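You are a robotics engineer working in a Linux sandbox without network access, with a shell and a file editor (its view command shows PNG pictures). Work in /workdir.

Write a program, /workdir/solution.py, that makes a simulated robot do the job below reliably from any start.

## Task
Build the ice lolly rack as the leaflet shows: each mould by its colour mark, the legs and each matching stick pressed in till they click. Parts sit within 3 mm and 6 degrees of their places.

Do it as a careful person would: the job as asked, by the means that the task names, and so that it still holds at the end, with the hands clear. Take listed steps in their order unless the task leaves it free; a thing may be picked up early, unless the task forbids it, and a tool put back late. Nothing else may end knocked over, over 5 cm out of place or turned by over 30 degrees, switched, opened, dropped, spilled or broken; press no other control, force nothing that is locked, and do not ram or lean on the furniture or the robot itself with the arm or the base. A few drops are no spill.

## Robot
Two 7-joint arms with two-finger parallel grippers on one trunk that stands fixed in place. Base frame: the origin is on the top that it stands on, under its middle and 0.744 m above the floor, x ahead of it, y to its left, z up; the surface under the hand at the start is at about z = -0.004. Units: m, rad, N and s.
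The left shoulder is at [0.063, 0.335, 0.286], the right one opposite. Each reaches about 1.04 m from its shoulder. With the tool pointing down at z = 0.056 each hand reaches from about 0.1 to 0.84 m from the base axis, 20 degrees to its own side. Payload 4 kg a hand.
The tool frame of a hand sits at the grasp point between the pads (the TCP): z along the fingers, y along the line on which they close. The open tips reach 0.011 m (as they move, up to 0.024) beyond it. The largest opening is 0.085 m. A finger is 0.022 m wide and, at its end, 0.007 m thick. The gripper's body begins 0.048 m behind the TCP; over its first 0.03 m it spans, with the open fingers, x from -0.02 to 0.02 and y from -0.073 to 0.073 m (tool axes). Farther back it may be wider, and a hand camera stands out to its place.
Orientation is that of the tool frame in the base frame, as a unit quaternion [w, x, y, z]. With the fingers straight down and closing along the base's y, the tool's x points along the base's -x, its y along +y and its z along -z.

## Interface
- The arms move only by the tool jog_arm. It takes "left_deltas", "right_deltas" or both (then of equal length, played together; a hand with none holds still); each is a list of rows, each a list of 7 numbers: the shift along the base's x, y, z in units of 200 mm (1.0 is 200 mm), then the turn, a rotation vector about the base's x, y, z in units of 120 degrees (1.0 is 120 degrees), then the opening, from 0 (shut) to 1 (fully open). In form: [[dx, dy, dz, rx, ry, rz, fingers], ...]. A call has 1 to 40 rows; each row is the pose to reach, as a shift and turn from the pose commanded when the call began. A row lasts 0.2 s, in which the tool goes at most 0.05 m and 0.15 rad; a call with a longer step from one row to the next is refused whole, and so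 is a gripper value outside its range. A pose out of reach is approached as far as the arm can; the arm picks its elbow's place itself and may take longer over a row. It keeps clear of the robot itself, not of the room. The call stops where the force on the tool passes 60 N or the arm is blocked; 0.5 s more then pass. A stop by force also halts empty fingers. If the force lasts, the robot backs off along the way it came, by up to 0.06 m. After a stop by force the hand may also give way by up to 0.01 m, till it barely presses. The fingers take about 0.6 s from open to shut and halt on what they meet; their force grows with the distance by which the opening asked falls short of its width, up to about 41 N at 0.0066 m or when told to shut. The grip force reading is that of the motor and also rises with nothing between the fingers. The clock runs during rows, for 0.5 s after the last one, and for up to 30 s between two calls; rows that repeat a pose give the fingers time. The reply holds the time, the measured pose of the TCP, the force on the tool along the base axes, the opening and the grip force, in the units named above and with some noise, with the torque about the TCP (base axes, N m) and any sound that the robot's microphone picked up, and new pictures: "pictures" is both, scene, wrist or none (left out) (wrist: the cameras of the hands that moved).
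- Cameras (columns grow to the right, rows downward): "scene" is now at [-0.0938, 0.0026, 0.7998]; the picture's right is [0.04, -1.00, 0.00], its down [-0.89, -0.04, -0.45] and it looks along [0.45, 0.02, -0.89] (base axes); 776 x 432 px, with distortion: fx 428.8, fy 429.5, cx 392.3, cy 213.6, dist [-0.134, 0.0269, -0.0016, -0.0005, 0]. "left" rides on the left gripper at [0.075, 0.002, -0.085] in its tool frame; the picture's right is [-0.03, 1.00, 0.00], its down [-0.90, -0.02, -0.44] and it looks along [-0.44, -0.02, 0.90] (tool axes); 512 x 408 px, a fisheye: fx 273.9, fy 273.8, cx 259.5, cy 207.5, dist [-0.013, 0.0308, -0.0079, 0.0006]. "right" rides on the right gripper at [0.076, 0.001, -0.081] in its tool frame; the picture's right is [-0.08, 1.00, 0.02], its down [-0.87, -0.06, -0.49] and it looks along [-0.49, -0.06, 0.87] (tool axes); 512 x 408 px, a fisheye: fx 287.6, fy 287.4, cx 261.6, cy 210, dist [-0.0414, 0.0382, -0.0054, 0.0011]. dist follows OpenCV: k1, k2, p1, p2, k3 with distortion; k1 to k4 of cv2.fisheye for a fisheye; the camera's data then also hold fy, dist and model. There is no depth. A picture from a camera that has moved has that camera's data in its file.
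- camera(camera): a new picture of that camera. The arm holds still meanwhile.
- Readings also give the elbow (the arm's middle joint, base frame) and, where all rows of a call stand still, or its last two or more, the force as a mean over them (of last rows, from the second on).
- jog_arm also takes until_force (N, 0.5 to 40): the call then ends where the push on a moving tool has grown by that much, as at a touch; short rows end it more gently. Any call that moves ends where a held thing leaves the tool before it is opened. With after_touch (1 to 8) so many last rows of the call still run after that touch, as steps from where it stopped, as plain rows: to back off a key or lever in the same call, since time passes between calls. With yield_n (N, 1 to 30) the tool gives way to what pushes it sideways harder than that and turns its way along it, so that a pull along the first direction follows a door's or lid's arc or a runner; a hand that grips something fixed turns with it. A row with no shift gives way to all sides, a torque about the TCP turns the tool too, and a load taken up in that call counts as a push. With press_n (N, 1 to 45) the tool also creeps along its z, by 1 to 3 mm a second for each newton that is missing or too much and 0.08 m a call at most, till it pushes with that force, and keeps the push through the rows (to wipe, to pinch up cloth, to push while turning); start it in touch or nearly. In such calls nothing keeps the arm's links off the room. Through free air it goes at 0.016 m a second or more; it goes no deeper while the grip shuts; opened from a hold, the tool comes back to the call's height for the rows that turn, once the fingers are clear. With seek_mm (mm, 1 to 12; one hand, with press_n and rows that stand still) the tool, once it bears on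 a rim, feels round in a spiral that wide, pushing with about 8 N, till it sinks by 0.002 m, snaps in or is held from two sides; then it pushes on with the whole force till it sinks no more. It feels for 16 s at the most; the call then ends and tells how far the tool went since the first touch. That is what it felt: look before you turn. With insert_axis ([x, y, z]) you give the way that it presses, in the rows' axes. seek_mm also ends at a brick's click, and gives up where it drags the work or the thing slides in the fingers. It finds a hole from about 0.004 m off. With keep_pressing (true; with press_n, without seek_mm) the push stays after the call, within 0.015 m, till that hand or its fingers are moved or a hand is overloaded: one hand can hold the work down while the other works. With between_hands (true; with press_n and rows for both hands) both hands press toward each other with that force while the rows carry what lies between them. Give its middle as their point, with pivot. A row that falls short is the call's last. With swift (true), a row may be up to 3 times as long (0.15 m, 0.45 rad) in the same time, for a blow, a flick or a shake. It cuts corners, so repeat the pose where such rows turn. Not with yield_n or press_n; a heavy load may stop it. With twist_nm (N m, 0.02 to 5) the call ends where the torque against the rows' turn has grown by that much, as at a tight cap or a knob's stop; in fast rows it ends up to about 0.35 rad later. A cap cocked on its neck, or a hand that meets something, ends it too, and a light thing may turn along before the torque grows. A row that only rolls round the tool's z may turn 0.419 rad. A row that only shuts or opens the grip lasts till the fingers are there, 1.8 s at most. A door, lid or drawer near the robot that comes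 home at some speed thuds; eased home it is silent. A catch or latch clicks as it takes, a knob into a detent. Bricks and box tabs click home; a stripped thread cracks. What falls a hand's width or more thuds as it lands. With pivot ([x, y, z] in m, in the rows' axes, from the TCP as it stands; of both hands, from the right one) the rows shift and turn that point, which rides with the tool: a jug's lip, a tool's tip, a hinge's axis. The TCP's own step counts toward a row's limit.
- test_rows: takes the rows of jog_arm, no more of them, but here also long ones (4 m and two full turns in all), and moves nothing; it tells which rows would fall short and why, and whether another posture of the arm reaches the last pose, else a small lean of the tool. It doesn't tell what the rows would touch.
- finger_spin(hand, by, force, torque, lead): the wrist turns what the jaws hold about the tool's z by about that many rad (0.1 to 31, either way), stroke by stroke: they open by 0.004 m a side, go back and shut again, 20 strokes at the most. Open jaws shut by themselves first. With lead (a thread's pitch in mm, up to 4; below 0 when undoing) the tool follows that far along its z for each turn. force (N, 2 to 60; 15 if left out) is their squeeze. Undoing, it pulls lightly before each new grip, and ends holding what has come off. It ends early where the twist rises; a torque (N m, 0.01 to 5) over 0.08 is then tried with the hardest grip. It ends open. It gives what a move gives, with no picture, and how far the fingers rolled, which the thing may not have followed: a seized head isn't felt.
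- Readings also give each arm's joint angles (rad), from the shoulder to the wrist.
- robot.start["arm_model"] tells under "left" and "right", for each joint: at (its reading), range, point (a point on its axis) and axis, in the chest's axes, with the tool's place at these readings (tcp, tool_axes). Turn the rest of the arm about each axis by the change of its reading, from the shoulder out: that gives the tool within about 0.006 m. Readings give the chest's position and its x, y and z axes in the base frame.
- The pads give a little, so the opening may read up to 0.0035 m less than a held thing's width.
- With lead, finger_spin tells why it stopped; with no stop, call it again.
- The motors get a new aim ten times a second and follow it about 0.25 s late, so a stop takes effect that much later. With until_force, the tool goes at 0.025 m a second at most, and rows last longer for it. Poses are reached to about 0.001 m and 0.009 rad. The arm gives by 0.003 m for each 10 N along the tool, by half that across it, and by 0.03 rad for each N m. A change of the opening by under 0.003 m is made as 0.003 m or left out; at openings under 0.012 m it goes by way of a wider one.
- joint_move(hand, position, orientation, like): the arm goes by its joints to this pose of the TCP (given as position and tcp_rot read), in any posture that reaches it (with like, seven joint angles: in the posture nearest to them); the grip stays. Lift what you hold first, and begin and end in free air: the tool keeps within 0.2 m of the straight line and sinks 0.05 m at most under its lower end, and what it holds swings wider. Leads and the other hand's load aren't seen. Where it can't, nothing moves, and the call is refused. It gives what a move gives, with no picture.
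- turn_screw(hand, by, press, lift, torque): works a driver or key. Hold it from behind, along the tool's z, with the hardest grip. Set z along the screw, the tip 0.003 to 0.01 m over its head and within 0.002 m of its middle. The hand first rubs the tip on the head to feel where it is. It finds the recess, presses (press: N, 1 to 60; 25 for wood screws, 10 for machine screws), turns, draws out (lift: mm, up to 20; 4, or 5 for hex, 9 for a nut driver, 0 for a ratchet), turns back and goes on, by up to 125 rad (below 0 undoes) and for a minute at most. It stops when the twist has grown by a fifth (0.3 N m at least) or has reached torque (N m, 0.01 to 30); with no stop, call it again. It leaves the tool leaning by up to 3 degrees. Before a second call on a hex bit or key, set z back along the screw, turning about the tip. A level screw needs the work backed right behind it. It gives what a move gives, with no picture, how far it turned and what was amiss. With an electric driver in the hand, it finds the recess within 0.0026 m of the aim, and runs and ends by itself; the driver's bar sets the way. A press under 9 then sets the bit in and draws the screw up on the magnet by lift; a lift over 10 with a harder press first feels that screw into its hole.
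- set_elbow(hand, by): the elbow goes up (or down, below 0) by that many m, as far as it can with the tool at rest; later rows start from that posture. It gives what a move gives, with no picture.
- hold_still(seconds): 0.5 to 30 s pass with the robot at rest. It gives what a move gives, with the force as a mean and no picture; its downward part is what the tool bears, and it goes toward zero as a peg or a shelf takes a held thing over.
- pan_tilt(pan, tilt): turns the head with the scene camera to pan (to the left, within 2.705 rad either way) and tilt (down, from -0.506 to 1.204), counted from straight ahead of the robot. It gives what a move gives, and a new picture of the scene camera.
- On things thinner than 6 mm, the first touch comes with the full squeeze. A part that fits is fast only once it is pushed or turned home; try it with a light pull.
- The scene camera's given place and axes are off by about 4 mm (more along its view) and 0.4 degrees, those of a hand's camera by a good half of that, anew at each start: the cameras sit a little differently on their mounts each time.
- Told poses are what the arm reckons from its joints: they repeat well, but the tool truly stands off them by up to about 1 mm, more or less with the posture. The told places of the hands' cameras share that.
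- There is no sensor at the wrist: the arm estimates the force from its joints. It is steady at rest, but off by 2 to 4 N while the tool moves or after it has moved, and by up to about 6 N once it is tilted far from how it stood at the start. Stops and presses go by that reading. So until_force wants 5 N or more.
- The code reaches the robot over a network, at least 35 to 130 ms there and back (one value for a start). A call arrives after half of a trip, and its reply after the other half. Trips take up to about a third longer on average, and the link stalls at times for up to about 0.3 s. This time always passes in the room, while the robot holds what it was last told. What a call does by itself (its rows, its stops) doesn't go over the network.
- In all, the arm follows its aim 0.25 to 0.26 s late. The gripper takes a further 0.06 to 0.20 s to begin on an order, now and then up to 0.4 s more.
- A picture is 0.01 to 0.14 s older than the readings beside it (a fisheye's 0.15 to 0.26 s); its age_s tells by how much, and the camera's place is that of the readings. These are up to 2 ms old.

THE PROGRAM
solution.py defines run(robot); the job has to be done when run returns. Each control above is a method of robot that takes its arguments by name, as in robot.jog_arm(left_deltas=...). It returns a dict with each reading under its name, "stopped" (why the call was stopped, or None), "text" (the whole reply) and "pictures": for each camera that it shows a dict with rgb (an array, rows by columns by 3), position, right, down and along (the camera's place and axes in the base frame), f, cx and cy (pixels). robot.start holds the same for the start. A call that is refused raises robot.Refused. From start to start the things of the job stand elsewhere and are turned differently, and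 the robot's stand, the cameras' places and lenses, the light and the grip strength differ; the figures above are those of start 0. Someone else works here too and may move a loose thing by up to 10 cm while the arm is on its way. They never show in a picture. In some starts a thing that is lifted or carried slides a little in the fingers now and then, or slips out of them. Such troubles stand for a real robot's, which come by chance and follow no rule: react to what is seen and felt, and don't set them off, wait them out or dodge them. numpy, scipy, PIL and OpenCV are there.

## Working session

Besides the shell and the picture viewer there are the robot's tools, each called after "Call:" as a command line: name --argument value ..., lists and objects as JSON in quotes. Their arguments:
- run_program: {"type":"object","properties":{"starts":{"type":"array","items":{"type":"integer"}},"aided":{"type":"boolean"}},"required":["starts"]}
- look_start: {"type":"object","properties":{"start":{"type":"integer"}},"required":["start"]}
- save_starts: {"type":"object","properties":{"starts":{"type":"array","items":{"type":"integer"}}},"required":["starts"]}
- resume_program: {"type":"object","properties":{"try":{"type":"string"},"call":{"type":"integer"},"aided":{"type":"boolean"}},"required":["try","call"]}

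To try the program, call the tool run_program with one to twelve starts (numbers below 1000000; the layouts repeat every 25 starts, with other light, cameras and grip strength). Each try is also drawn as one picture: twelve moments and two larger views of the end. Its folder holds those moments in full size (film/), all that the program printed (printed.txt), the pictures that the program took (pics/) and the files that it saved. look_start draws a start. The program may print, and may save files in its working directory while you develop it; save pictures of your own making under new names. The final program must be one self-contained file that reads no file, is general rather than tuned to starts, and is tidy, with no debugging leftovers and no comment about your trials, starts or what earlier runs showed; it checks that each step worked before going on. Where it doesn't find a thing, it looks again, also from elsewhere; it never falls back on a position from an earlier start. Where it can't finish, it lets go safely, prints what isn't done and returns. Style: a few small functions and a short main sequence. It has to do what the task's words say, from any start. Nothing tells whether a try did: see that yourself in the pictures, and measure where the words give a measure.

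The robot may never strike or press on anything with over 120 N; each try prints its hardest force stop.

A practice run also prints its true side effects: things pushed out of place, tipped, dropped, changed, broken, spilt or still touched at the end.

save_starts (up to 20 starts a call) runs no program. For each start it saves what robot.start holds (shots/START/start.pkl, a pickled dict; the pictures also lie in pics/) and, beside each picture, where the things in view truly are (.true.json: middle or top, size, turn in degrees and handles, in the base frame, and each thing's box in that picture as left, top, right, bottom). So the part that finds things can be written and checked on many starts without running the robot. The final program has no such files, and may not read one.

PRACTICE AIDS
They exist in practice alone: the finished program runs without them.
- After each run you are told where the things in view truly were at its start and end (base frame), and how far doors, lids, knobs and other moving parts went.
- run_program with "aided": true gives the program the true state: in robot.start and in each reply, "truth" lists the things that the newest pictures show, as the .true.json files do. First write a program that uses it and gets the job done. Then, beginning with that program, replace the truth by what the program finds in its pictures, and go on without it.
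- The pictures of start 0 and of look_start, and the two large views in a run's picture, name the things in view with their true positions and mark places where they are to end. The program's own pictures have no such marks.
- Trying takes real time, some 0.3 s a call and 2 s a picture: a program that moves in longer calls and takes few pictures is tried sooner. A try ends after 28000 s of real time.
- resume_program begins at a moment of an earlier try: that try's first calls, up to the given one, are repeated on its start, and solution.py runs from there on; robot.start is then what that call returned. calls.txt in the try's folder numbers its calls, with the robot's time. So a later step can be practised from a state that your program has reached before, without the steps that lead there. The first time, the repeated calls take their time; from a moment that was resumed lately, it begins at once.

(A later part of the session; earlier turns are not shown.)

```bash
cd /workdir && cat p5_*.py p6_*.py
```

```text
# ---------------------------------------------------------------- finding things

SIZES = np.arange(0.92, 1.09, 0.02)
ROOM = (0.17, 0.57)     # behind the leaflet's foot and right of its middle, before a wall may come
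HOVER = 0.215           # the TCP's height over the table for a close look
NUDGED = (0.003, 0.003, 0, 0, 0, 0.03)      # how far the rack may have shifted and turned since it was seen


class Scene:
    """The two hands, and the things that they have found."""

    def __init__(self, robot):
        self.hands = self.left, self.right = Hand(robot, "left"), Hand(robot, "right")
        self.things, self.legs, self.moulds, self.sticks = [], [], [], []
        self.table, self.middle = -0.004, np.array([0.33, 0, 0])
        self.chance = np.random.default_rng(0)

    @property
    def parts(self):
        """The parts in the leaflet's order."""
        return self.legs and self.legs + [self.plate] + self.moulds + self.sticks

    @property
    def free_hands(self):
        return [hand for hand in self.hands if not hand.part]

    def others(self, *these):
        return [thing for thing in self.things if thing.frame is not None and thing not in these]

    def clearance(self, shape, frame, *these):
        """The distance from a shape to the nearest thing but these."""
        points = apply(frame, shape.points)
        low, high = points.min(0) - 0.03, points.max(0) + 0.03
        return min((thing.gap(shape, frame) for thing in self.others(*these)
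                    if (thing.corners.max(0) > low).all() and (thing.corners.min(0) < high).all()), default=1)

    def indoors(self, points, margin=0.0):
        """The points, drawn in to keep that margin from the walls."""
        low, high = (-9, margin - ROOM[1], -9), (ROOM[0] - margin, 9, 9)
        return apply(self.room, np.clip(apply(inv(self.room), points), low, high))

    def nearest_hand(self, at):
        return min(self.hands, key=lambda hand: bool(hand.part) + norm(at[:2] - hand.shoulder[:2]))

    def approach(self, hand, tool):
        """Sends the other hand out of the way, and this one to the pose."""
        other = self.right if hand is self.left else self.left
        aside = max(other.side * frame[1, 3] for frame in (tool, hand.aim, pose(self.middle))) + 0.4
        aside = min(aside, other.side * self.middle[1] + (0.8 if other is self.left else 0.42))
        if other.side * other.aim[1, 3] < aside - 0.05 or other.aim[2, 3] < HIGH - 0.01:
            other.travel(downward((0.33, other.side * max(aside, 0.2), HIGH + 0.03), 0))
        shift, turn = change(hand.aim, tool)
        if norm(shift[:2]) < 0.05 and norm(turn) < 0.4:
            hand.go(tool)
        else:
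            hand.travel(tool)

    def look_at(self, hand, at, twist, back):
        """A view of a spot from that side and that far back, as near as the arm and the room allow."""
        yaw = bearing(at - hand.shoulder) + twist
        spot = self.indoors(apply(level((*at[:2], self.table), yaw), (back, 0, 0)), 0.13)
        out = (spot - hand.shoulder)[:2]
        spot[:2] = hand.shoulder[:2] + unit(out) * np.clip(norm(out), 0.24, 0.62)
        tool = raised(downward(spot, bearing(out) + np.clip(wrap(yaw - bearing(out)), -2.3, 2.3)), HOVER)
        while tool[2, 3] < HIGH and self.clearance(gripper(OPEN), tool) < 0.025:
            tool = raised(tool, 0.02)
        if not hand.part:
            hand.rise()
            hand.jaws = OPEN
        self.approach(hand, tool)
        return hand.look()

    def circle(self, hand, at, count=3, back=0.06):
        twists = np.linspace(-2, 2, count) + self.chance.uniform(-0.3, 0.3)
        return [self.look_at(hand, at, twist, back) for twist in twists]

    def sweep(self):
        """Views of the table on both sides of the base."""
        return [view for hand in self.hands for view in self.circle(hand, self.middle + (0.02, hand.side * 0.32, 0), 5, 0.14)]

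    def screened(self, views, *these):
        """The views, with all but these things blanked out."""
        for view in views:
            view.hide_behind([(gripper(view.opening), view.tool)] + [(t.bulk, t.frame) for t in self.others(*these)])
        return views

    def find(self, thing, views, area, may_have_fallen=False):
        """Finds a thing in the area, but not where its like is known to be; tells how surely, from 1 up, or gives 0."""
        def vacant(frame):
            return all(norm(apply(frame, thing.centre) - apply(other.frame, other.centre)) > 0.03
                       for other in self.others(thing) if other in self.parts and other.look.channel == thing.look.channel)

        look, views = thing.look, self.screened(views, thing)
        match, coloured = recognise(look, views, area, self.table, vacant), look.cue in HUES
        for fallen in thing.fallen if may_have_fallen and match.support < look.enough + 0.22 else ():
            rival = recognise(fallen, views, around(match.frame[:3, 3], 0.08) if coloured else area, self.table, vacant)
            if rival.support > (1.3 if coloured else 1) * match.support:
                look, match = fallen, rival
        thing.frame = match.frame if match.support >= look.enough and vacant(match.frame) else None
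        return 0 if thing.frame is None else match.support / look.enough

    def find_pair(self, mould, stick, views):
        """Finds the two parts of a colour; the one that shows better gets its place first."""
        areas = {mould: self.beside_base(0.62, 0.15), stick: self.beside_base(0.05, 0.8)}
        views = self.screened(views)
        for part in sorted(areas, key=lambda part: -recognise(part.look, views, areas[part], self.table).support):
            self.find(part, views, areas[part])

    def find_legs(self, views):
        """Finds the legs; the one nearer to the base is to go first, into the socket where it is less in the way."""
        for leg in self.legs:
            self.find(leg, views, self.beside_base(-0.1, 0.55))
        frames = sorted((leg.frame for leg in self.legs), key=lambda frame: np.inf if frame is None else frame[1, 3])
        self.legs.sort(key=lambda leg: (self.covered(leg), leg.place[1, 3]))
        for leg, frame in zip(self.legs, frames):
            leg.frame = frame

    def covered(self, part):
        """Whether the plate lies over a leg's socket."""
        return part in self.legs and self.plate.frame is not None and self.plate.gap(part.bulk, part.place) < 8 * MM

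    def check(self, thing, views, slack, axes=np.eye(3)):
        """Corrects a thing's pose from close views; tells whether it is seen there."""
        look = (thing.close or thing.look) if thing.stands else thing.fallen[0]
        match = fit(look.shape, thing.frame, self.screened(views, thing), look.channel, (*slack, 0),
                    (10, 8, 6, 4, 3, 2, 2), axes)
        if match.support >= look.enough:
            self.shift(thing, match.frame @ inv(thing.frame))
        return match.support >= look.enough

    def shift(self, thing, by):
        """Moves a thing's pose, with all that is built onto it."""
        thing.frame = by @ thing.frame
        for part in self.parts:
            if part.built and part.anchor is thing:
                self.shift(part, by)

    def beside_base(self, right, left):
        return (0.05, self.middle[0] + 0.35), (self.middle[1] - right, self.middle[1] + left)

    def search(self, part):
        """Looks for a part from all round its last place and, unless it is surely there, all over the table."""
        views = []
        if part.frame is not None:
            at = part.frame[:3, 3]
            views = self.circle(self.nearest_hand(at), at)
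            if self.find(part, views, around(at, 0.16), True) > 1.25:
                return
        if not self.find(part, views + self.sweep(), self.beside_base(0.62, 0.8), True):
            raise Failed(f"the {part.name} is not to be seen")

    def refresh(self, *known):
        """Looks over the table for where the loose things are now."""
        views = self.sweep()
        for thing in self.others(*known, *(hand.part for hand in self.hands)):
            last = thing.frame
            if not thing.built and not self.find(thing, views, around(last[:3, 3], 0.12)):
                thing.frame = last

    def find_rack(self):
        """Looks from all round where the rack stands, by its base or, once that is on, its plate."""
        top = self.plate if self.plate.built else self.base
        at = top.frame[:3, 3]
        views = self.circle(self.nearest_hand(at), at)
        if self.check(top, views, NUDGED):
            return
        look = replace(top.look, rests=[moved_to(top.frame, at * (0, 0, 1))], tilt=0)
        views = self.screened(views, *(thing for thing in self.things if thing.built))
        rough = recognise(look, views, around(at, 0.13), 0).frame
        guesses = [raised(rough, at[2] - rough[2, 3]) @ pose((x * MM, 0, 0)) for x in range(-15, 16, 3)]
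        match = max((fit(look.shape, guess, views, look.channel, (*NUDGED, 0)) for guess in guesses),
                    key=lambda match: match.support)
        if match.support < 0.7 * look.enough:
            raise Failed("the rack is not to be seen")
        self.shift(self.base, match.frame @ inv(top.frame))

    def measure_base(self, views, reach):
        """Finds the base, and from it the table's height; gives the size of the set."""
        self.things = []
        views, area, slack = self.screened(views), around(self.middle, reach), (0.01, 0.01, 0.01, 0, 0, 0.1, 0.03)
        matches = [fit(look.shape, recognise(look, views, area, self.table).frame, views, look.channel, slack, (4, 3, 2, 2))
                   for look in (make_base(size).look for size in SIZES)]
        size, match = max(zip(SIZES, matches), key=lambda pair: pair[1].support)
        size *= norm(match.frame[:3, 0])
        self.base = make_base(size)
        if match.support < self.base.look.enough:
            raise Failed("the base is not to be seen")
        self.base.frame = level(match.frame[:3, 3], bearing(match.frame[:, 0]))
        self.table = self.base.corners[:, 2].min()
        self.middle = np.append(self.base.frame[:2, 3], self.table)
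        self.things = [self.base]
        return size

    def map_ground(self, views):
        """Notes for spots all over the table how far it is bare around them."""
        evidence = Evidence(self.screened(views), "plain", self.beside_base(0.6, 0.7), 4 * MM, 0)
        layer = evidence.layer(round(self.table / evidence.step))
        bare = (layer < 0) & (cv2.blur(layer, (3, 3)) > np.median(layer) - 0.2)
        self.bare = cv2.distanceTransform(bare.astype(np.uint8), cv2.DIST_L2, 5)[::3, ::3].ravel() * evidence.step
        self.spots = np.array(list(product(evidence.xs[::3], evidence.ys[::3], [self.table])))

    def free_spot(self, part, hands):
        """A bare place on the table, clear of all other things, that these hands reach."""
        things = self.others(part) + [replace(self.site, frame=self.site.place)]
        room = np.min([thing.bulk.distance(apply(inv(thing.frame), self.spots + (0, 0, z))) - z / 3
                       for thing in things for z in (0.02, 0.06)] + [self.bare], axis=0)
        reach = np.array([norm((self.spots - hand.shoulder)[:, :2], axis=1) for hand in hands])
        fair = ((reach > 0.28) & (reach < 0.64)).all(0) & (norm(self.indoors(self.spots, 0.12) - self.spots, axis=1) < MM)
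        worth = np.minimum(room, 0.05 + room / 5) + 0.03 * hands[0].side * self.spots[:, 1]
        return self.spots[np.argmax(np.where(fair & (self.spots[:, 0] > 0.16), worth, -1))]

    def overview(self):
        """Views of the whole table from high up, by which the cameras are also set right."""
        views = []
        for hand, spots in ((self.left, (0.45, 0.15)), (self.right, (-0.3, -0.05))):
            hand.unwind()
            hand.jaws = OPEN
            for y, twist in zip(spots, self.chance.uniform(-0.3, 0.3) + np.array([0, hand.side])):
                self.approach(hand, downward((0.38, y, HIGH + 0.02), twist))
                views.append(hand.look())
            hand.calibrate(views[-2:])
        return views

    def survey(self):
        """Finds the leaflet, the base in front of it, the stick stand and as many of the parts as are in sight."""
        views, leaflet = self.overview(), make_leaflet()
        if not self.find(leaflet, views, ((0.3, 0.8), (-0.5, 0.5))):
            raise Failed("the leaflet is not to be seen")
        self.room = level(leaflet.frame[:3, 3], bearing(leaflet.frame[:, 0]))
        self.middle = apply(self.room, (-0.18, 0, 0))
        self.measure_base(views, 0.13)
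        self.things.append(leaflet)
        views += self.circle(self.nearest_hand(self.middle), self.middle) + self.sweep()
        size = self.measure_base(views, 0.03)
        self.stand, self.site, self.plate = make_stand(size), make_site(size, self.base), make_plate(size, self.base)
        self.legs = [make_leg(size, self.base, socket) for socket in SOCKETS]
        self.moulds = [make_mould(size, self.plate, colour) for colour in HUES]
        self.sticks = [make_stick(size, mould, colour) for mould, colour in zip(self.moulds, HUES)]
        self.things += [leaflet, self.stand] + self.parts
        self.find(self.stand, views, self.beside_base(-0.15, 0.55))
        self.find(self.plate, views, self.beside_base(0.55, 0))
        self.find_legs(views)
        for mould, stick in zip(self.moulds, self.sticks):
            self.find_pair(mould, stick, views)
        self.map_ground(views)
# ---------------------------------------------------------------- choosing a grip

SKIM = 14 * MM          # by which a part is lifted before it is drawn out sideways
CARRY = {"left": 2, "right": 2.4}   # the cost of a grip that only serves to lay a part down elsewhere


@dataclass
class Grip:
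    """A way to take a part: the tool's pose, the width between the pads, and how bad a way it is."""

    hand: Hand
    tool: np.ndarray
    width: float
    cost: float
    purpose: str            # what can be done with the part then: "seat", "pass" or "carry"
    out: np.ndarray = None  # the move after which the part can be lifted freely


def by_tips(tips, width):
    return tips @ pose((0, 0, -tip_reach(width)))


def seating_pose(hand, part, hold):
    """The tool's pose when the part sits in its place, the easier way round."""
    return min((part.place @ level((0, 0, 0), turn) @ inv(hold) for turn in part.turns),
               key=lambda tool: hand.strain(tool, part.entry + 0.03))


def top_grips(part, hands):
    """Ways to take a standing part so that it can be put straight in, or else nearer to the other hand."""
    for hand, flip, pitch, roll in product(hands, (0, np.pi), np.arange(-3, 4) * 0.17, (0, -0.12, 0.12)):
        tips = pose((0, 0, part.tips + 11 * MM * abs(pitch)), (roll, pitch, 0)) @ downward((0, 0, 0), flip)
        hold = inv(by_tips(tips, part.width))
        tool = part.frame @ inv(hold)
        cost = abs(pitch) + 5 * abs(roll)
        seating = hand.strain(seating_pose(hand, part, squared(hold)), part.entry + 0.03)
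        crossing = max(0, hand.side * (part.place[1, 3] - tool[1, 3]))
        yield Grip(hand, tool, part.width, cost + seating + 3 * crossing, "seat")
        yield Grip(hand, tool, part.width, cost + 3 * CARRY[hand.name], "carry")


def waists(part):
    """Level frames across a lying part, with its width there and a cost, where it would not slide out of a pinch."""
    points, axis = apply(part.frame, part.bulk.samples[:, 0]), part.frame[:3, 2]
    for skew, along in product(np.arange(-5, 7) * np.pi / 12, np.arange(-91, 50, 5) * MM):
        line = level(part.frame[:3, 3], bearing(axis) + skew) @ pose((along, 0, 0))
        x, y, z = apply(inv(line), points).T
        core, padded = np.abs(x) < 5 * MM, np.abs(x) < 13 * MM
        if core.sum() < 8 or np.ptp(y[padded]) > min(np.ptp(y[core]) + 5 * MM, OPEN - 2 * MM):
            continue
        low, high = y[padded].min(), y[padded].max()
        height = min(z[padded & (np.abs(y - side) < MM)].mean() for side in (low, high))
        cost = 0.6 * bool(skew) + 100 * (0.026 - np.ptp(x[padded]) + high - low - np.ptp(y[core]))
        yield line @ pose((0, (low + high) / 2, height)), high - low, cost, None if skew else along


def pinches(part, hands):
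    """Ways to pinch a lying part from above."""
    floor, (first, last) = part.corners[:, 2].min(), part.passing
    for (waist, width, cost, along), pitch, depth in product(waists(part), np.arange(-3, 4) * 0.22, (0.01, 0.004)):
        tips = raised(waist, max(-depth, floor + (1.5 + 11 * abs(pitch)) * MM - waist[2, 3]))
        if tips[2, 3] > waist[2, 3] + 5 * MM * abs(pitch):
            continue
        cost += abs(pitch) + 120 * (0.01 + tips[2, 3] - waist[2, 3])
        for hand, flip in product(hands, (0, np.pi)):
            tool = by_tips(tips @ pose(turn=(0, pitch, 0)) @ downward((0, 0, 0), flip), width)
            dip = -tool[:3, 2] @ part.frame[:3, 2]
            passes = hand.name == "left" and not flip and -0.36 < dip < 0.26 and along and first <= along <= last
            extra = 3 * max(dip, 0) + 20 * abs(along - (first + last) / 2) if passes else CARRY[hand.name]
            yield Grip(hand, tool, width, cost + extra, "pass" if passes else "carry")


def brim_pinches(part, hands):
    """Ways to pinch a lying part's brim by its faces, for which no room is needed beside it."""
    axis = part.frame[:3, 2]
    hub = level(part.frame[:3, 3], bearing(axis)) @ pose(turn=(0, tilt_of(part.frame) - np.pi / 2, 0))
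    for hand, flip, pitch in product(hands if part.brim else (), (-np.pi / 2, np.pi / 2), np.arange(-3, 4) * 0.22):
        tips = hub @ downward((-MM, 0, 0), flip) @ pose(turn=(0, pitch, 0)) @ pose((0, 0, -part.brim * (1 + 0.7 * abs(pitch))))
        yield Grip(hand, by_tips(tips, part.brim), part.brim, 0.9 + abs(pitch) + CARRY[hand.name], "carry")


def squared(hold):
    """The hold after the pads have turned the part square to them and centred it."""
    axis = max(hold[:3, :3].T, key=lambda axis: abs(axis[1]))
    hold = pose(turn=np.cross(axis, (0, np.sign(axis[1]), 0))) @ hold
    return moved_to(hold, hold[:3, 3] * (1, 0, 1))


def tightness(gap):
    return 2 * max(0, 1 - gap / (5 * MM)) ** 2


def crowding(scene, tool, width, *these):
    """How near the gripper comes on its way down to the table, the walls and all things but these."""
    shape = gripper(min(width + PLAY, OPEN))
    points = apply(tool, shape.points)
    overhang, gap = norm(scene.indoors(points) - points, axis=1).max(), 1
    for by in (0, 0.025, 0.05, 0.08):
        gap = min(gap, scene.clearance(shape, raised(tool, by), *these))
        if gap < -1.5 * MM or overhang > 0.03 or points[:, 2].min() < scene.table - 3 * MM:
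            return np.inf
    return tightness(gap) + 50 * overhang


def ways_out(scene, part):
    """Moves, with their costs, that draw a part out from under whatever is over it."""
    def gap(frame):
        return scene.clearance(part.bulk, frame, part)

    def free(frame):
        return all(gap(raised(frame, by)) > 6 * MM for by in np.arange(0.01, 0.12, 0.01))

    lifted = raised(part.frame, SKIM)
    if part.stands or free(lifted):
        return [(0, raised(pose(), SKIM))]
    ways = []
    for heading, curve in product(np.arange(12) * np.pi / 6, (0, -20, 20)):
        cost = 0.02 * abs(curve)
        for far in np.arange(0.01, 0.13, 0.01):
            at = apply(level(lifted[:3, 3], heading), (far, 0, 0))
            frame = moved_to(level((0, 0, 0), curve * far) @ lifted, at)
            cost += 0.05 + 0.2 * tightness(gap(frame))
            if free(frame):
                ways.append((cost, frame @ inv(part.frame)))
                break
    return sorted(ways, key=lambda way: way[0])[:12]


def best_grip(scene, part, hands):
    """The grip that costs least; one like a grip that has been tried costs more."""
    best, ways = Grip(None, None, 0, TOO_HARD, None), ways_out(scene, part)
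    grips = top_grips(part, hands) if part.stands else [*pinches(part, hands), *brim_pinches(part, hands)]
    for grip in sorted(grips, key=lambda grip: grip.cost):
        if grip.cost >= best.cost:
            break
        repeats = sum(norm(tool - grip.tool) < 0.4 and apart(tool, grip.tool) < 8 * MM for tool in part.tried)
        grip.cost += grip.hand.strain(grip.tool, 0.09) + repeats / 2
        if grip.cost < best.cost:
            grip.cost += crowding(scene, grip.tool, grip.width)
        for cost, out in ways:
            for share in (1, 0.33, 0.67):
                if 0 < cost < best.cost - grip.cost:
                    tool = between(raised(part.frame, SKIM), out @ part.frame, share) @ inv(part.frame) @ grip.tool
                    cost += (grip.hand.strain(tool, 0.15) + crowding(scene, tool, grip.width - PLAY, part)) / 2
            if cost < best.cost - grip.cost:
                best = replace(grip, cost=grip.cost + cost, out=out)
    return best


def chosen_grip(scene, part):
    grip = best_grip(scene, part, scene.free_hands)
    if grip.hand is None:
        raise Failed(f"there is no room to take the {part.name}")
    return grip
```

```bash
cd /workdir && cat p7_*.py; cat debug.py
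```

```text
# ---------------------------------------------------------------- the job

TRIES = 10
MEETING = np.array([0.44, -0.19, 0.39])     # where one hand passes a part to the other


def still_there(scene, part, views):
    tilt = part.look.tilt / 3 if part.stands else 0.05
    return scene.check(part, views, (0.005, 0.005, 0.001, tilt, tilt, 0.15))


def inspect(scene, part):
    """Takes a close look at a part from two sides; if it is not there, searches for it, and for what else has moved."""
    if part.frame is not None:
        grip, at = best_grip(scene, part, scene.free_hands), part.frame[:3, 3]
        if grip.hand:
            twist = grip.hand.posture(grip.tool)[1]
            views = [scene.look_at(grip.hand, at, twist - np.copysign(off, twist), 0) for off in (1.5, 0)]
            if still_there(scene, part, views):
                return
    last = part.frame
    scene.search(part)
    strayed = last is not None and not part.tried and apart(last, part.frame) > 0.015
    if strayed or not best_grip(scene, part, scene.free_hands).hand:
        scene.refresh(part)


def grasp(part, grip):
    """Comes down on the part, shuts the fingers and checks that they have it."""
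    hand = grip.hand
    part.tried.append(grip.tool)
    hand.clicked = False
    hand.set_jaws(grip.width + PLAY)
    if hand.feel(grip.tool) > 6 * MM:
        raise Failed(f"something is in the way to the {part.name}")
    if hand.reply["stopped"]:
        hand.go(raised(hand.aim, 1.5 * MM))
    hand.set_jaws(0)
    if not max(2 * MM, part.stands * grip.width / 2) < hand.opening < grip.width + 8 * MM:
        hand.set_jaws(grip.width + PLAY)
        raise Failed(f"the fingers missed the {part.name}")
    hand.part, hand.hold = part, inv(hand.tool) @ part.frame
    hand.purpose = grip.purpose if abs(hand.opening - grip.width) < 4 * MM else "carry"
    if hand.purpose != "carry":
        hand.hold = squared(hand.hold)


def draw_out(hand, goal):
    """Lifts the held part a little and takes it to that pose; lets go if it is caught."""
    part = hand.part
    tools = [between(raised(part.frame, SKIM), goal, share) @ inv(hand.hold) for share in np.linspace(0, 1, 5)]
    hand.follow(tools, 4 * MM, until_force=10)
    if apart(part.frame, goal) > 6 * MM:
        hand.release()
        raise Failed(f"the {part.name} is caught")


def pick(scene, part):
    """Takes a part from the table after a close look at it; gives the hand that has it."""
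    inspect(scene, part)
    grip = chosen_grip(scene, part)
    hand, lean = grip.hand, part.frame[:3, 2] * (1, 1, 0) * part.stands
    hover = hand.overhead(grip.tool, scene.table + HOVER)
    scene.approach(hand, pose(lean * apart(hover, grip.tool)) @ hover)
    grasp(part, grip)
    if not part.stands:
        draw_out(hand, grip.out @ part.frame)
    if not part.wedged:
        hand.follow([raised(hand.aim, 0.07)], 0.015)
        hand.rise()
    return hand


def resting_pose(scene, hand):
    """The tool's pose that sets its part on a free place; what lies is turned to suit the left hand."""
    part = hand.part
    if part is scene.plate:
        return part.tried[-1]
    spot = scene.free_spot(part, [hand] if part.stands else [hand, scene.left])
    low, high = part.corners.min(0), part.corners.max(0)
    outward = bearing(spot - scene.left.shoulder) - bearing(part.frame[:, 2])
    centred = pose(-np.append((low + high)[:2] / 2, low[2])) @ hand.aim
    return min((level(spot, outward + turn) @ centred for turn in (0, -1.5, 1.5)),
               key=lambda tool: hand.strain(tool) + crowding(scene, raised(tool, 5 * MM), hand.opening))


def lay_down(scene, hand):
    """Puts down what the hand holds, and looks how it has come to rest."""
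    part, tool = hand.part, resting_pose(scene, hand)
    scene.approach(hand, raised(tool, 0.03))
    hand.feel(raised(tool, -3 * MM if part.stands else 3 * MM))
    hand.release()
    scene.search(part)


def take_over(scene, part):
    """The right hand takes the upright part from the left one, and backs away with it or without."""
    left, right = scene.hands
    right.travel(raised(chosen_grip(scene, part).tool, 0.07))
    try:
        if not still_there(scene, part, [right.look()]):
            raise Failed(f"the {part.name} has turned in the fingers")
        grip = chosen_grip(scene, part)
        right.go(raised(grip.tool, 0.05))
        grasp(part, grip)
        left.part = None
        left.set_jaws(left.opening + 0.02)
    finally:
        clear = raised(right.aim, 0 if right.part else max(0, MEETING[2] + 0.08 - right.aim[2, 3]))
        right.go(clear, pose(np.append(left.tool[:2, 2], 0) * 0.12) @ clear)


def hand_over(scene):
    """The left hand turns its part upright for the right one; if that fails, the part is to be laid down."""
    left, right = scene.hands
    outward, upright = bearing(MEETING - left.shoulder), inv(left.hold)
    ready = downward(apply(level(MEETING, outward), (-0.14, 0, -0.06)), outward)
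    offered = level(MEETING, outward) @ pose(turn=(0.25, 0, 0)) @ level((0, 0, 0), -bearing(upright[:, 2])) @ upright
    if right.part:
        lay_down(scene, right)
    left.purpose, right.jaws = "carry", OPEN
    right.travel(downward(right.shoulder + (0.25, 0, 0.2), 0))
    left.travel(ready)
    try:
        left.tip(offered)
        take_over(scene, left.part)
    finally:
        left.tip(ready)


def holder(scene, part):
    return next((hand for hand in scene.hands if hand.part is part), None)


def fetch(scene, part):
    """Gets a part into a hand so that it can be seated; gives that hand."""
    for _ in range(7):
        hand = holder(scene, part)
        if hand is None:
            pick(scene, part)
        elif hand.purpose == "seat":
            return hand
        elif hand.purpose == "pass":
            hand_over(scene)
        else:
            lay_down(scene, hand)
    raise Failed(f"the {part.name} cannot be stood up")


def line_up(scene, hand):
    """Holds the part beside its place and looks at both, then over it; gives the tool's pose that seats it."""
    part, above = hand.part, hand.part.entry + 0.03
    tool = seating_pose(hand, part, hand.hold)
    scene.approach(hand, moved_to(tool, apply(level(tool[:3, 3], bearing(tool[:, 0])), (-0.03, 0.022, above))))
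    views = [hand.look()]
    if part not in scene.legs:      # seen edge-on, a leg does not show how it sits in the fingers
        scene.check(part, views, (0.0007, 0.0003, 0.006, 0, part.look.tilt, 0), hand.tool[:3, :3])
        hand.hold = inv(hand.tool) @ part.frame
    if not scene.check(part.anchor, views, NUDGED) and part is not scene.plate:
        scene.find_rack()
    tool = seating_pose(hand, part, hand.hold)
    scene.approach(hand, raised(tool, above))
    return tool


def leaning(hand, tool, end, lean, along, height, across=0):
    """The tool's pose that leans the leg to one end; at offsets of 0, that corner is a little way into the socket."""
    half, _, foot = -hand.part.bulk.points.min(0)
    pivot = hand.hold @ pose((end * half, 0, 6 * MM - foot))
    return tool @ pivot @ pose((end * along, across, hand.part.entry - 6 * MM + height), (0, end * lean, 0)) @ inv(pivot)


def slot_in(hand, tool):
    """Rubs one corner of the leg across the socket till it drops in, slides it to the end and rights the leg."""
    end = min((1, -1), key=lambda end: hand.strain(leaning(hand, tool, end, 0.3, 0, 0)))
    corner_at = partial(leaning, hand, tool, end, 0.3, -0.01)
    across, *strokes = np.arange(4, -9, -1.5) * MM
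    hand.go(corner_at(0.035, across))
    height = hand.feel(corner_at(-4 * MM, across), 0.04) - 4 * MM
    if height > -2 * MM:
        if not any(hand.rub(corner_at(height - 2.5 * MM, stroke)) < 1.2 * MM for stroke in strokes):
            raise Failed("the leg does not go in")
        height, across = height - 6 * MM, apply(inv(tool @ hand.hold) @ hand.part.frame, (0, 0, -0.1))[1]
        hand.feel(corner_at(height, across))
    for lean, along in ((0.15, -6 * MM), (0.15, 1.5 * MM), (0, 1.5 * MM)):
        hand.follow([leaning(hand, tool, end, lean, along, height, across)], 1.5 * MM, until_force=12)
    if tilt_of(hand.part.frame) > 0.03 and not hand.clicked:
        raise Failed("the leg jams")


def lower_in(hand, tool):
    """Lowers the held part into its place; where it bears on a rim, feels round for the way in."""
    part = hand.part
    short = hand.feel(raised(tool, -0.012), 0.054 if part.clicks else 0.026) - 0.012
    if short < -0.01 and not hand.clicked:
        raise Failed(f"nothing bears the {part.name}")
    on_rim = not (hand.clicked or 0.018 < short < 0.05) if part.clicks else short > 6 * MM
    if on_rim:
        hand.press(10, seek_mm=5)
    if hand.tool[2, 3] - tool[2, 3] > max(part.entry - 0.015, 6 * MM):
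        raise Failed(f"the {part.name} does not go in")


def press_home(hand):
    """Presses harder and harder till the part clicks, and eases off."""
    for force in (18, 30, 45):
        if not hand.clicked:
            hand.press(force)
    hand.press(1)


def sits_well(scene, hand, part):
    """Looks whether a part that does not click stands square in its place."""
    hand.jaws = OPEN
    hand.go(hand.overhead(hand.aim, scene.table + HOVER))
    views, tilt = [hand.look()], part.look.tilt / 3
    if part.anchor is scene.plate:
        scene.check(part.anchor, views, NUDGED)
    seen = scene.check(part, views, (0.003, 0.003, 0.1 * tilt, tilt, tilt, 0.1))
    shift, turn = change(part.place, part.frame)
    return seen and norm(shift) < 5 * MM and abs(wrap(turn[2], np.pi)) < 0.08 and tilt_of(part.frame) < 0.03


def build_in(scene, part):
    """Fetches a part, puts it in its place, lets go and checks that it sits."""
    if part is scene.plate:
        scene.find_rack()
    hand = fetch(scene, part)
    if scene.covered(part):
        fetch(scene, scene.plate)
    part.offers += 1
    if part.offers % 2 == 0:        # should it not go in this time either, it is to be taken anew
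        hand.purpose = "carry"
    if part.wedged:
        hand.press(10, seek_mm=5)
    else:
        (slot_in if part in scene.legs else lower_in)(hand, line_up(scene, hand))
    if part.clicks:
        press_home(hand)
    part.built, part.frame = hand.clicked, part.place
    hand.release()
    part.built = hand.clicked if part.clicks else sits_well(scene, hand, part)
    if not part.built:
        raise Failed(f"the {part.name} did not go home")


def hemmed_in(scene, part, piece):
    """Whether a loose part lies where that piece goes, or would be hard to take afterwards."""
    gap = part.gap(piece.bulk, piece.place)
    if not 8 * MM < gap < 0.08:
        return gap < 0.08
    before = best_grip(scene, part, scene.hands)
    scene.things.append(replace(piece, frame=piece.place))
    after = best_grip(scene, part, scene.hands)
    scene.things.pop()
    return after.cost > max(before.cost + 0.5, 3.5)


def in_way(scene, part, piece):
    """Whether a loose part has to be moved before that piece is lifted and built in."""
    caught = part.stands and piece is scene.plate and piece.frame is not None and any(
        part.gap(piece.bulk, raised(piece.frame, by)) < 3 * MM for by in np.arange(0, 0.1, 0.02))
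    return caught or hemmed_in(scene, part, scene.site if part.stands or piece is scene.plate else piece)


def make_room(scene, piece):
    """Moves away what is in the way of a leg or the plate."""
    for part in scene.moulds + scene.sticks:
        if holder(scene, part):
            lay_down(scene, holder(scene, part))
        elif part.frame is not None and in_way(scene, part, scene.plate if scene.covered(piece) else piece):
            if best_grip(scene, part, scene.free_hands).hand:
                lay_down(scene, pick(scene, part))


def attempt(scene, step, *arguments, done=lambda: False):
    """Does a step, and does it again where it fails."""
    for remaining in reversed(range(TRIES)):
        try:
            for hand in scene.hands:
                hand.rise()
            return None if done() else step(scene, *arguments)
        except (Failed, scene.left.robot.Refused) as trouble:
            if not remaining:
                raise
            print(f"{trouble}; trying again")


def withdraw(scene, hand):
    """Puts down what the hand still holds, at a free place or else right below, and lifts it clear."""
    with suppress(Failed, hand.robot.Refused):
        if hand.part:
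            lay_down(scene, hand)
    with suppress(Failed, hand.robot.Refused):
        if hand.part:
            hand.feel(raised(hand.aim, scene.table - hand.part.corners[:, 2].min()))
            hand.release()
        hand.rise()


def run(robot):
    scene = Scene(robot)
    try:
        attempt(scene, Scene.survey)
        for part in scene.parts:
            if not scene.plate.built:
                attempt(scene, make_room, part)
            attempt(scene, build_in, part, done=lambda: part.built)
    except (Failed, robot.Refused) as trouble:
        missing = [part.name for part in scene.parts if not part.built]
        print(f"stopped, as {trouble}; not built in: {', '.join(missing) or 'any part'}")
    for hand in scene.hands:
        withdraw(scene, hand)
# ======== debug wrapper
import pickle as _pk, time as _time, traceback as _tb, sys as _sys
np.set_printoptions(suppress=True, precision=4, linewidth=200)
_D = {'n': 0, 'calls': 0, 'truth': {}, 'clock': 0, 'scene': None}
def _log(*a):
    with open('log.txt', 'a') as f: _print(f"[{_D['calls']} {_D['clock']:.0f}]", *a, file=f)
_print = print
def print(*a): _log('PRINT', *a)
def _p(F): return 'None' if F is None else f"({F[0,3]*1e3:.1f},{F[1,3]*1e3:.1f},{F[2,3]*1e3:.1f} yaw {np.degrees(bearing(F[:,0])):.1f} tilt {np.degrees(tilt_of(F)):.1f})"
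def _err(thing, F=None):
    F = thing.frame if F is None else F
    if F is None: return ''
    pts = thing.bulk.points; c = apply(F, (pts.min(0) + pts.max(0)) / 2)
    ts = [t for t in _D['truth'].values() if thing.name in t['name']]
    if not ts: return ''
    t = min(ts, key=lambda t: norm(c - t['centre']))
    return f"err {((c - t['centre']) * 1e3).round(1)} dyaw {wrap(np.degrees(bearing(F[:,0])) - t.get('turn', t.get('yaw', 0)), 90):.1f} truetilt {t.get('tilt')} age {_D['n'] - t['n']}"
class _Robot:
    def __init__(s, r): s._r = r; s.start = r.start; s.Refused = r.Refused; _D['last'] = r.start
    def __getattr__(s, name):
        def call(**kw):
            try: rep = getattr(s._r, name)(**kw)
            except s.Refused as e: _log('   REFUSED', name, str(e)[:200], _D['last'][kw.get('hand', 'left') + '_joint angles']); raise
            _D['calls'] += 1; _D['clock'] = rep.get('clock', 0)
            if rep.get('truth'):
                if any('leg' in t['name'] for t in rep['truth']):
                    new = [t for t in rep['truth'] if 'leg' in t['name']]
                    if len(new) == 2: _D['truth'] = {k: t for k, t in _D['truth'].items() if 'leg' not in t['name']}
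                for t in rep['truth']: _D['truth'][t['name'], round(t['centre'][1], 2) if 'leg' in t['name'] else 0] = dict(t, n=_D['n'] + 1)
            h = kw.get('hand') or ('left' if 'left_deltas' in kw else 'right')
            opts = {k: v for k, v in kw.items() if 'deltas' not in k and k not in ('pictures', 'insert_axis')}
            if name == 'set_elbow': _log('   set_elbow', h, _D['last'][h + '_elbow'], '->', rep[h + '_elbow'], np.subtract(rep[h + '_position'], _D['last'][h + '_position']) * 1e3, rep['stopped'])
            elif name == 'joint_move': _log('   joint_move', h, _D['last'][h + '_joint angles'], '->', rep[h + '_joint angles'], (np.subtract(rep[h + '_position'], kw['position']) * 1e3).round(1), rep['stopped'])
            elif opts or rep.get('stopped') or rep.get('heard'):
                _log('  ', h, opts, 'pos', rep[h + '_position'], 'F', rep[h + '_ft_force'], 'open', rep[h + '_opening'], 'heard', rep.get('heard'), str(rep.get('stopped')).split('): ')[-1].split('; the comm')[0].replace('the force on the tool changed by as much as was asked', 'TOUCH'))
            if h == 'right' and _D['scene'] and rep['right_elbow'][1] < _D['scene'].middle[1] - 0.53: _log('   ELBOW', rep['right_elbow'], _D['scene'].middle)
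            _D['last'] = rep
            return rep
        return call
def _wrap(owner, name, after=None, before=None):
    g = globals(); old = getattr(owner, name) if owner else g[name]
    def new(*a, **k):
        if before: before(*a, **k)
        t = _time.time(); out = old(*a, **k); _D['dt'] = _time.time() - t
        if after: after(out, *a, **k)
        return out
    setattr(owner, name, new) if owner else g.__setitem__(name, new)
def _state():
    sc = _D['scene']
    return dict(sockets=[114 * np.sign(l.seat[0, 3]) for l in sc.legs], things=[(t.name, t.frame, t.built) for t in sc.things], table=sc.table, middle=sc.middle, size=_D.get('size'),
                hands={h.name: dict(error=h.camera_error, part=sc.things.index(h.part) if h.part else None, hold=h.hold, grip=h.jaws, purpose=h.purpose, aim=h.aim) for h in sc.hands})
def _looked(view, hand):
    P = dict(hand.reply['pictures'][hand.name]); P['rgb'] = cv2.imencode('.png', P['rgb'])[1]
    P.update(tool=hand.tool, opening=hand.opening, hand=hand.name, truth=hand.reply.get('truth'), state=_state(), call=_D['calls'])
    _D['n'] += 1; view.n = _D['n']; _pk.dump(P, open(f"v{_D['n']:03d}.pkl", 'wb'))
    _log('  view', _D['n'], hand.name, _p(hand.tool))
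_wrap(Hand, 'look', _looked)
_wrap(Hand, 'calibrate', lambda o, h, v: _log('calib', h.name, h.camera_error * 1e3))
def _played(ok, hand, frames, **k):
    if not ok and _sys._getframe(2).f_code.co_name != 'rub' and not k.get('until_force') and not k.get('press_n'): _log('   SHORT', hand.name, 'want', _p(frames[-1]), 'got', _p(hand.tool), hand.reply[hand.name + '_joint angles'], [l for l in hand.reply['text'].split('\n') if not l.startswith(('left_', 'right_', 'chest', 'clock', 'head'))])
_wrap(Hand, 'play', _played)
_wrap(Hand, 'rub', lambda o, h, g: _log('   rub', round(o * 1e3, 1)))
_wrap(Scene, 'refresh', before=lambda sc, *a: _log('REFRESH'))
_wrap(Scene, 'find_rack', before=lambda sc: _log('FIND_RACK'))
_wrap(Hand, 'feel', lambda o, *a: _log('  feel left', round(o * 1e3, 1)))
_wrap(Scene, '__init__', lambda o, s, r: _D.update(scene=s))
_wrap(Scene, 'measure_base', lambda o, s, *a: (_D.update(size=o), _log('base', o, _p(s.base.frame), 'table', s.table)))
_wrap(Scene, 'map_ground', lambda o, s, *a: _pk.dump((s.bare, s.spots), open('ground.pkl', 'wb')))
def _fitted(m, shape, frame, views, *a, **k):
    who = _sys._getframe(2).f_code.co_name
    if who in ('recognise', '<listcomp>', 'calibrate', 'best_of', 'measure_base') or not _D['scene']: return
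    if who == 'check': who = _sys._getframe(3).f_code.co_name
    if who == 'still_there': who = _sys._getframe(4).f_code.co_name
    th = [t for t in _D['scene'].things if shape in [l.shape for l in (t.look, *t.fallen, t.close) if l]]
    d, r = change(frame, m.frame)
    _log('  fit', who, th[0].name if th else '?', f'sup {m.support:.2f} seen {m.seen:.0f}', 'moved', (d * 1e3).round(1), np.degrees(r).round(1), _err(th[0], m.frame) if th else '')
_wrap(None, 'fit', _fitted)
_wrap(None, 'recognise', lambda m, look, *a: [_log('  recognise', th.name, 'FALLEN' * (look is not th.look), f"sup {m.support:.2f} seen {m.seen:.0f}", _p(m.frame), _err(th, m.frame), f"{_D['dt']:.1f}s") for th in _D['scene'].things if any(look is l for l in (th.look, *th.fallen))])
_wrap(None, 'best_grip', lambda g, sc, part, *a: _log('  grip', part.name, 'NONE') if g.hand is None else _log('  grip', part.name, g.hand.name, _p(g.tool), f"w {g.width*1e3:.1f} cost {g.cost:.2f} crowd {crowding(sc, g.tool, g.width):.2f} out {(change(g.tool,g.out@g.tool)[0][:2]*1e3).round()} {np.degrees(bearing(g.out[:,0])):.0f} {g.purpose} at {(apply(inv(part.frame) @ g.tool, (0, 0, .024)) * 1e3).round()} {_D['dt']:.1f}s"))
_wrap(None, 'grasp', lambda o, part, g: _log('  grasped', part.name, g.hand.opening, 'expected', round(g.width, 4)))
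for _n in ('build_in', 'hand_over', 'lay_down', 'line_up', 'make_room'):
    _wrap(None, _n, before=lambda sc, *a, _n=_n: _log(_n.upper(), *[getattr(x, 'name', x) for x in a]))
_run = run
def run(robot):
    try: _run(_Robot(robot))
    except Exception: _log(_tb.format_exc()); _print('CRASH')
    _log('END')
```

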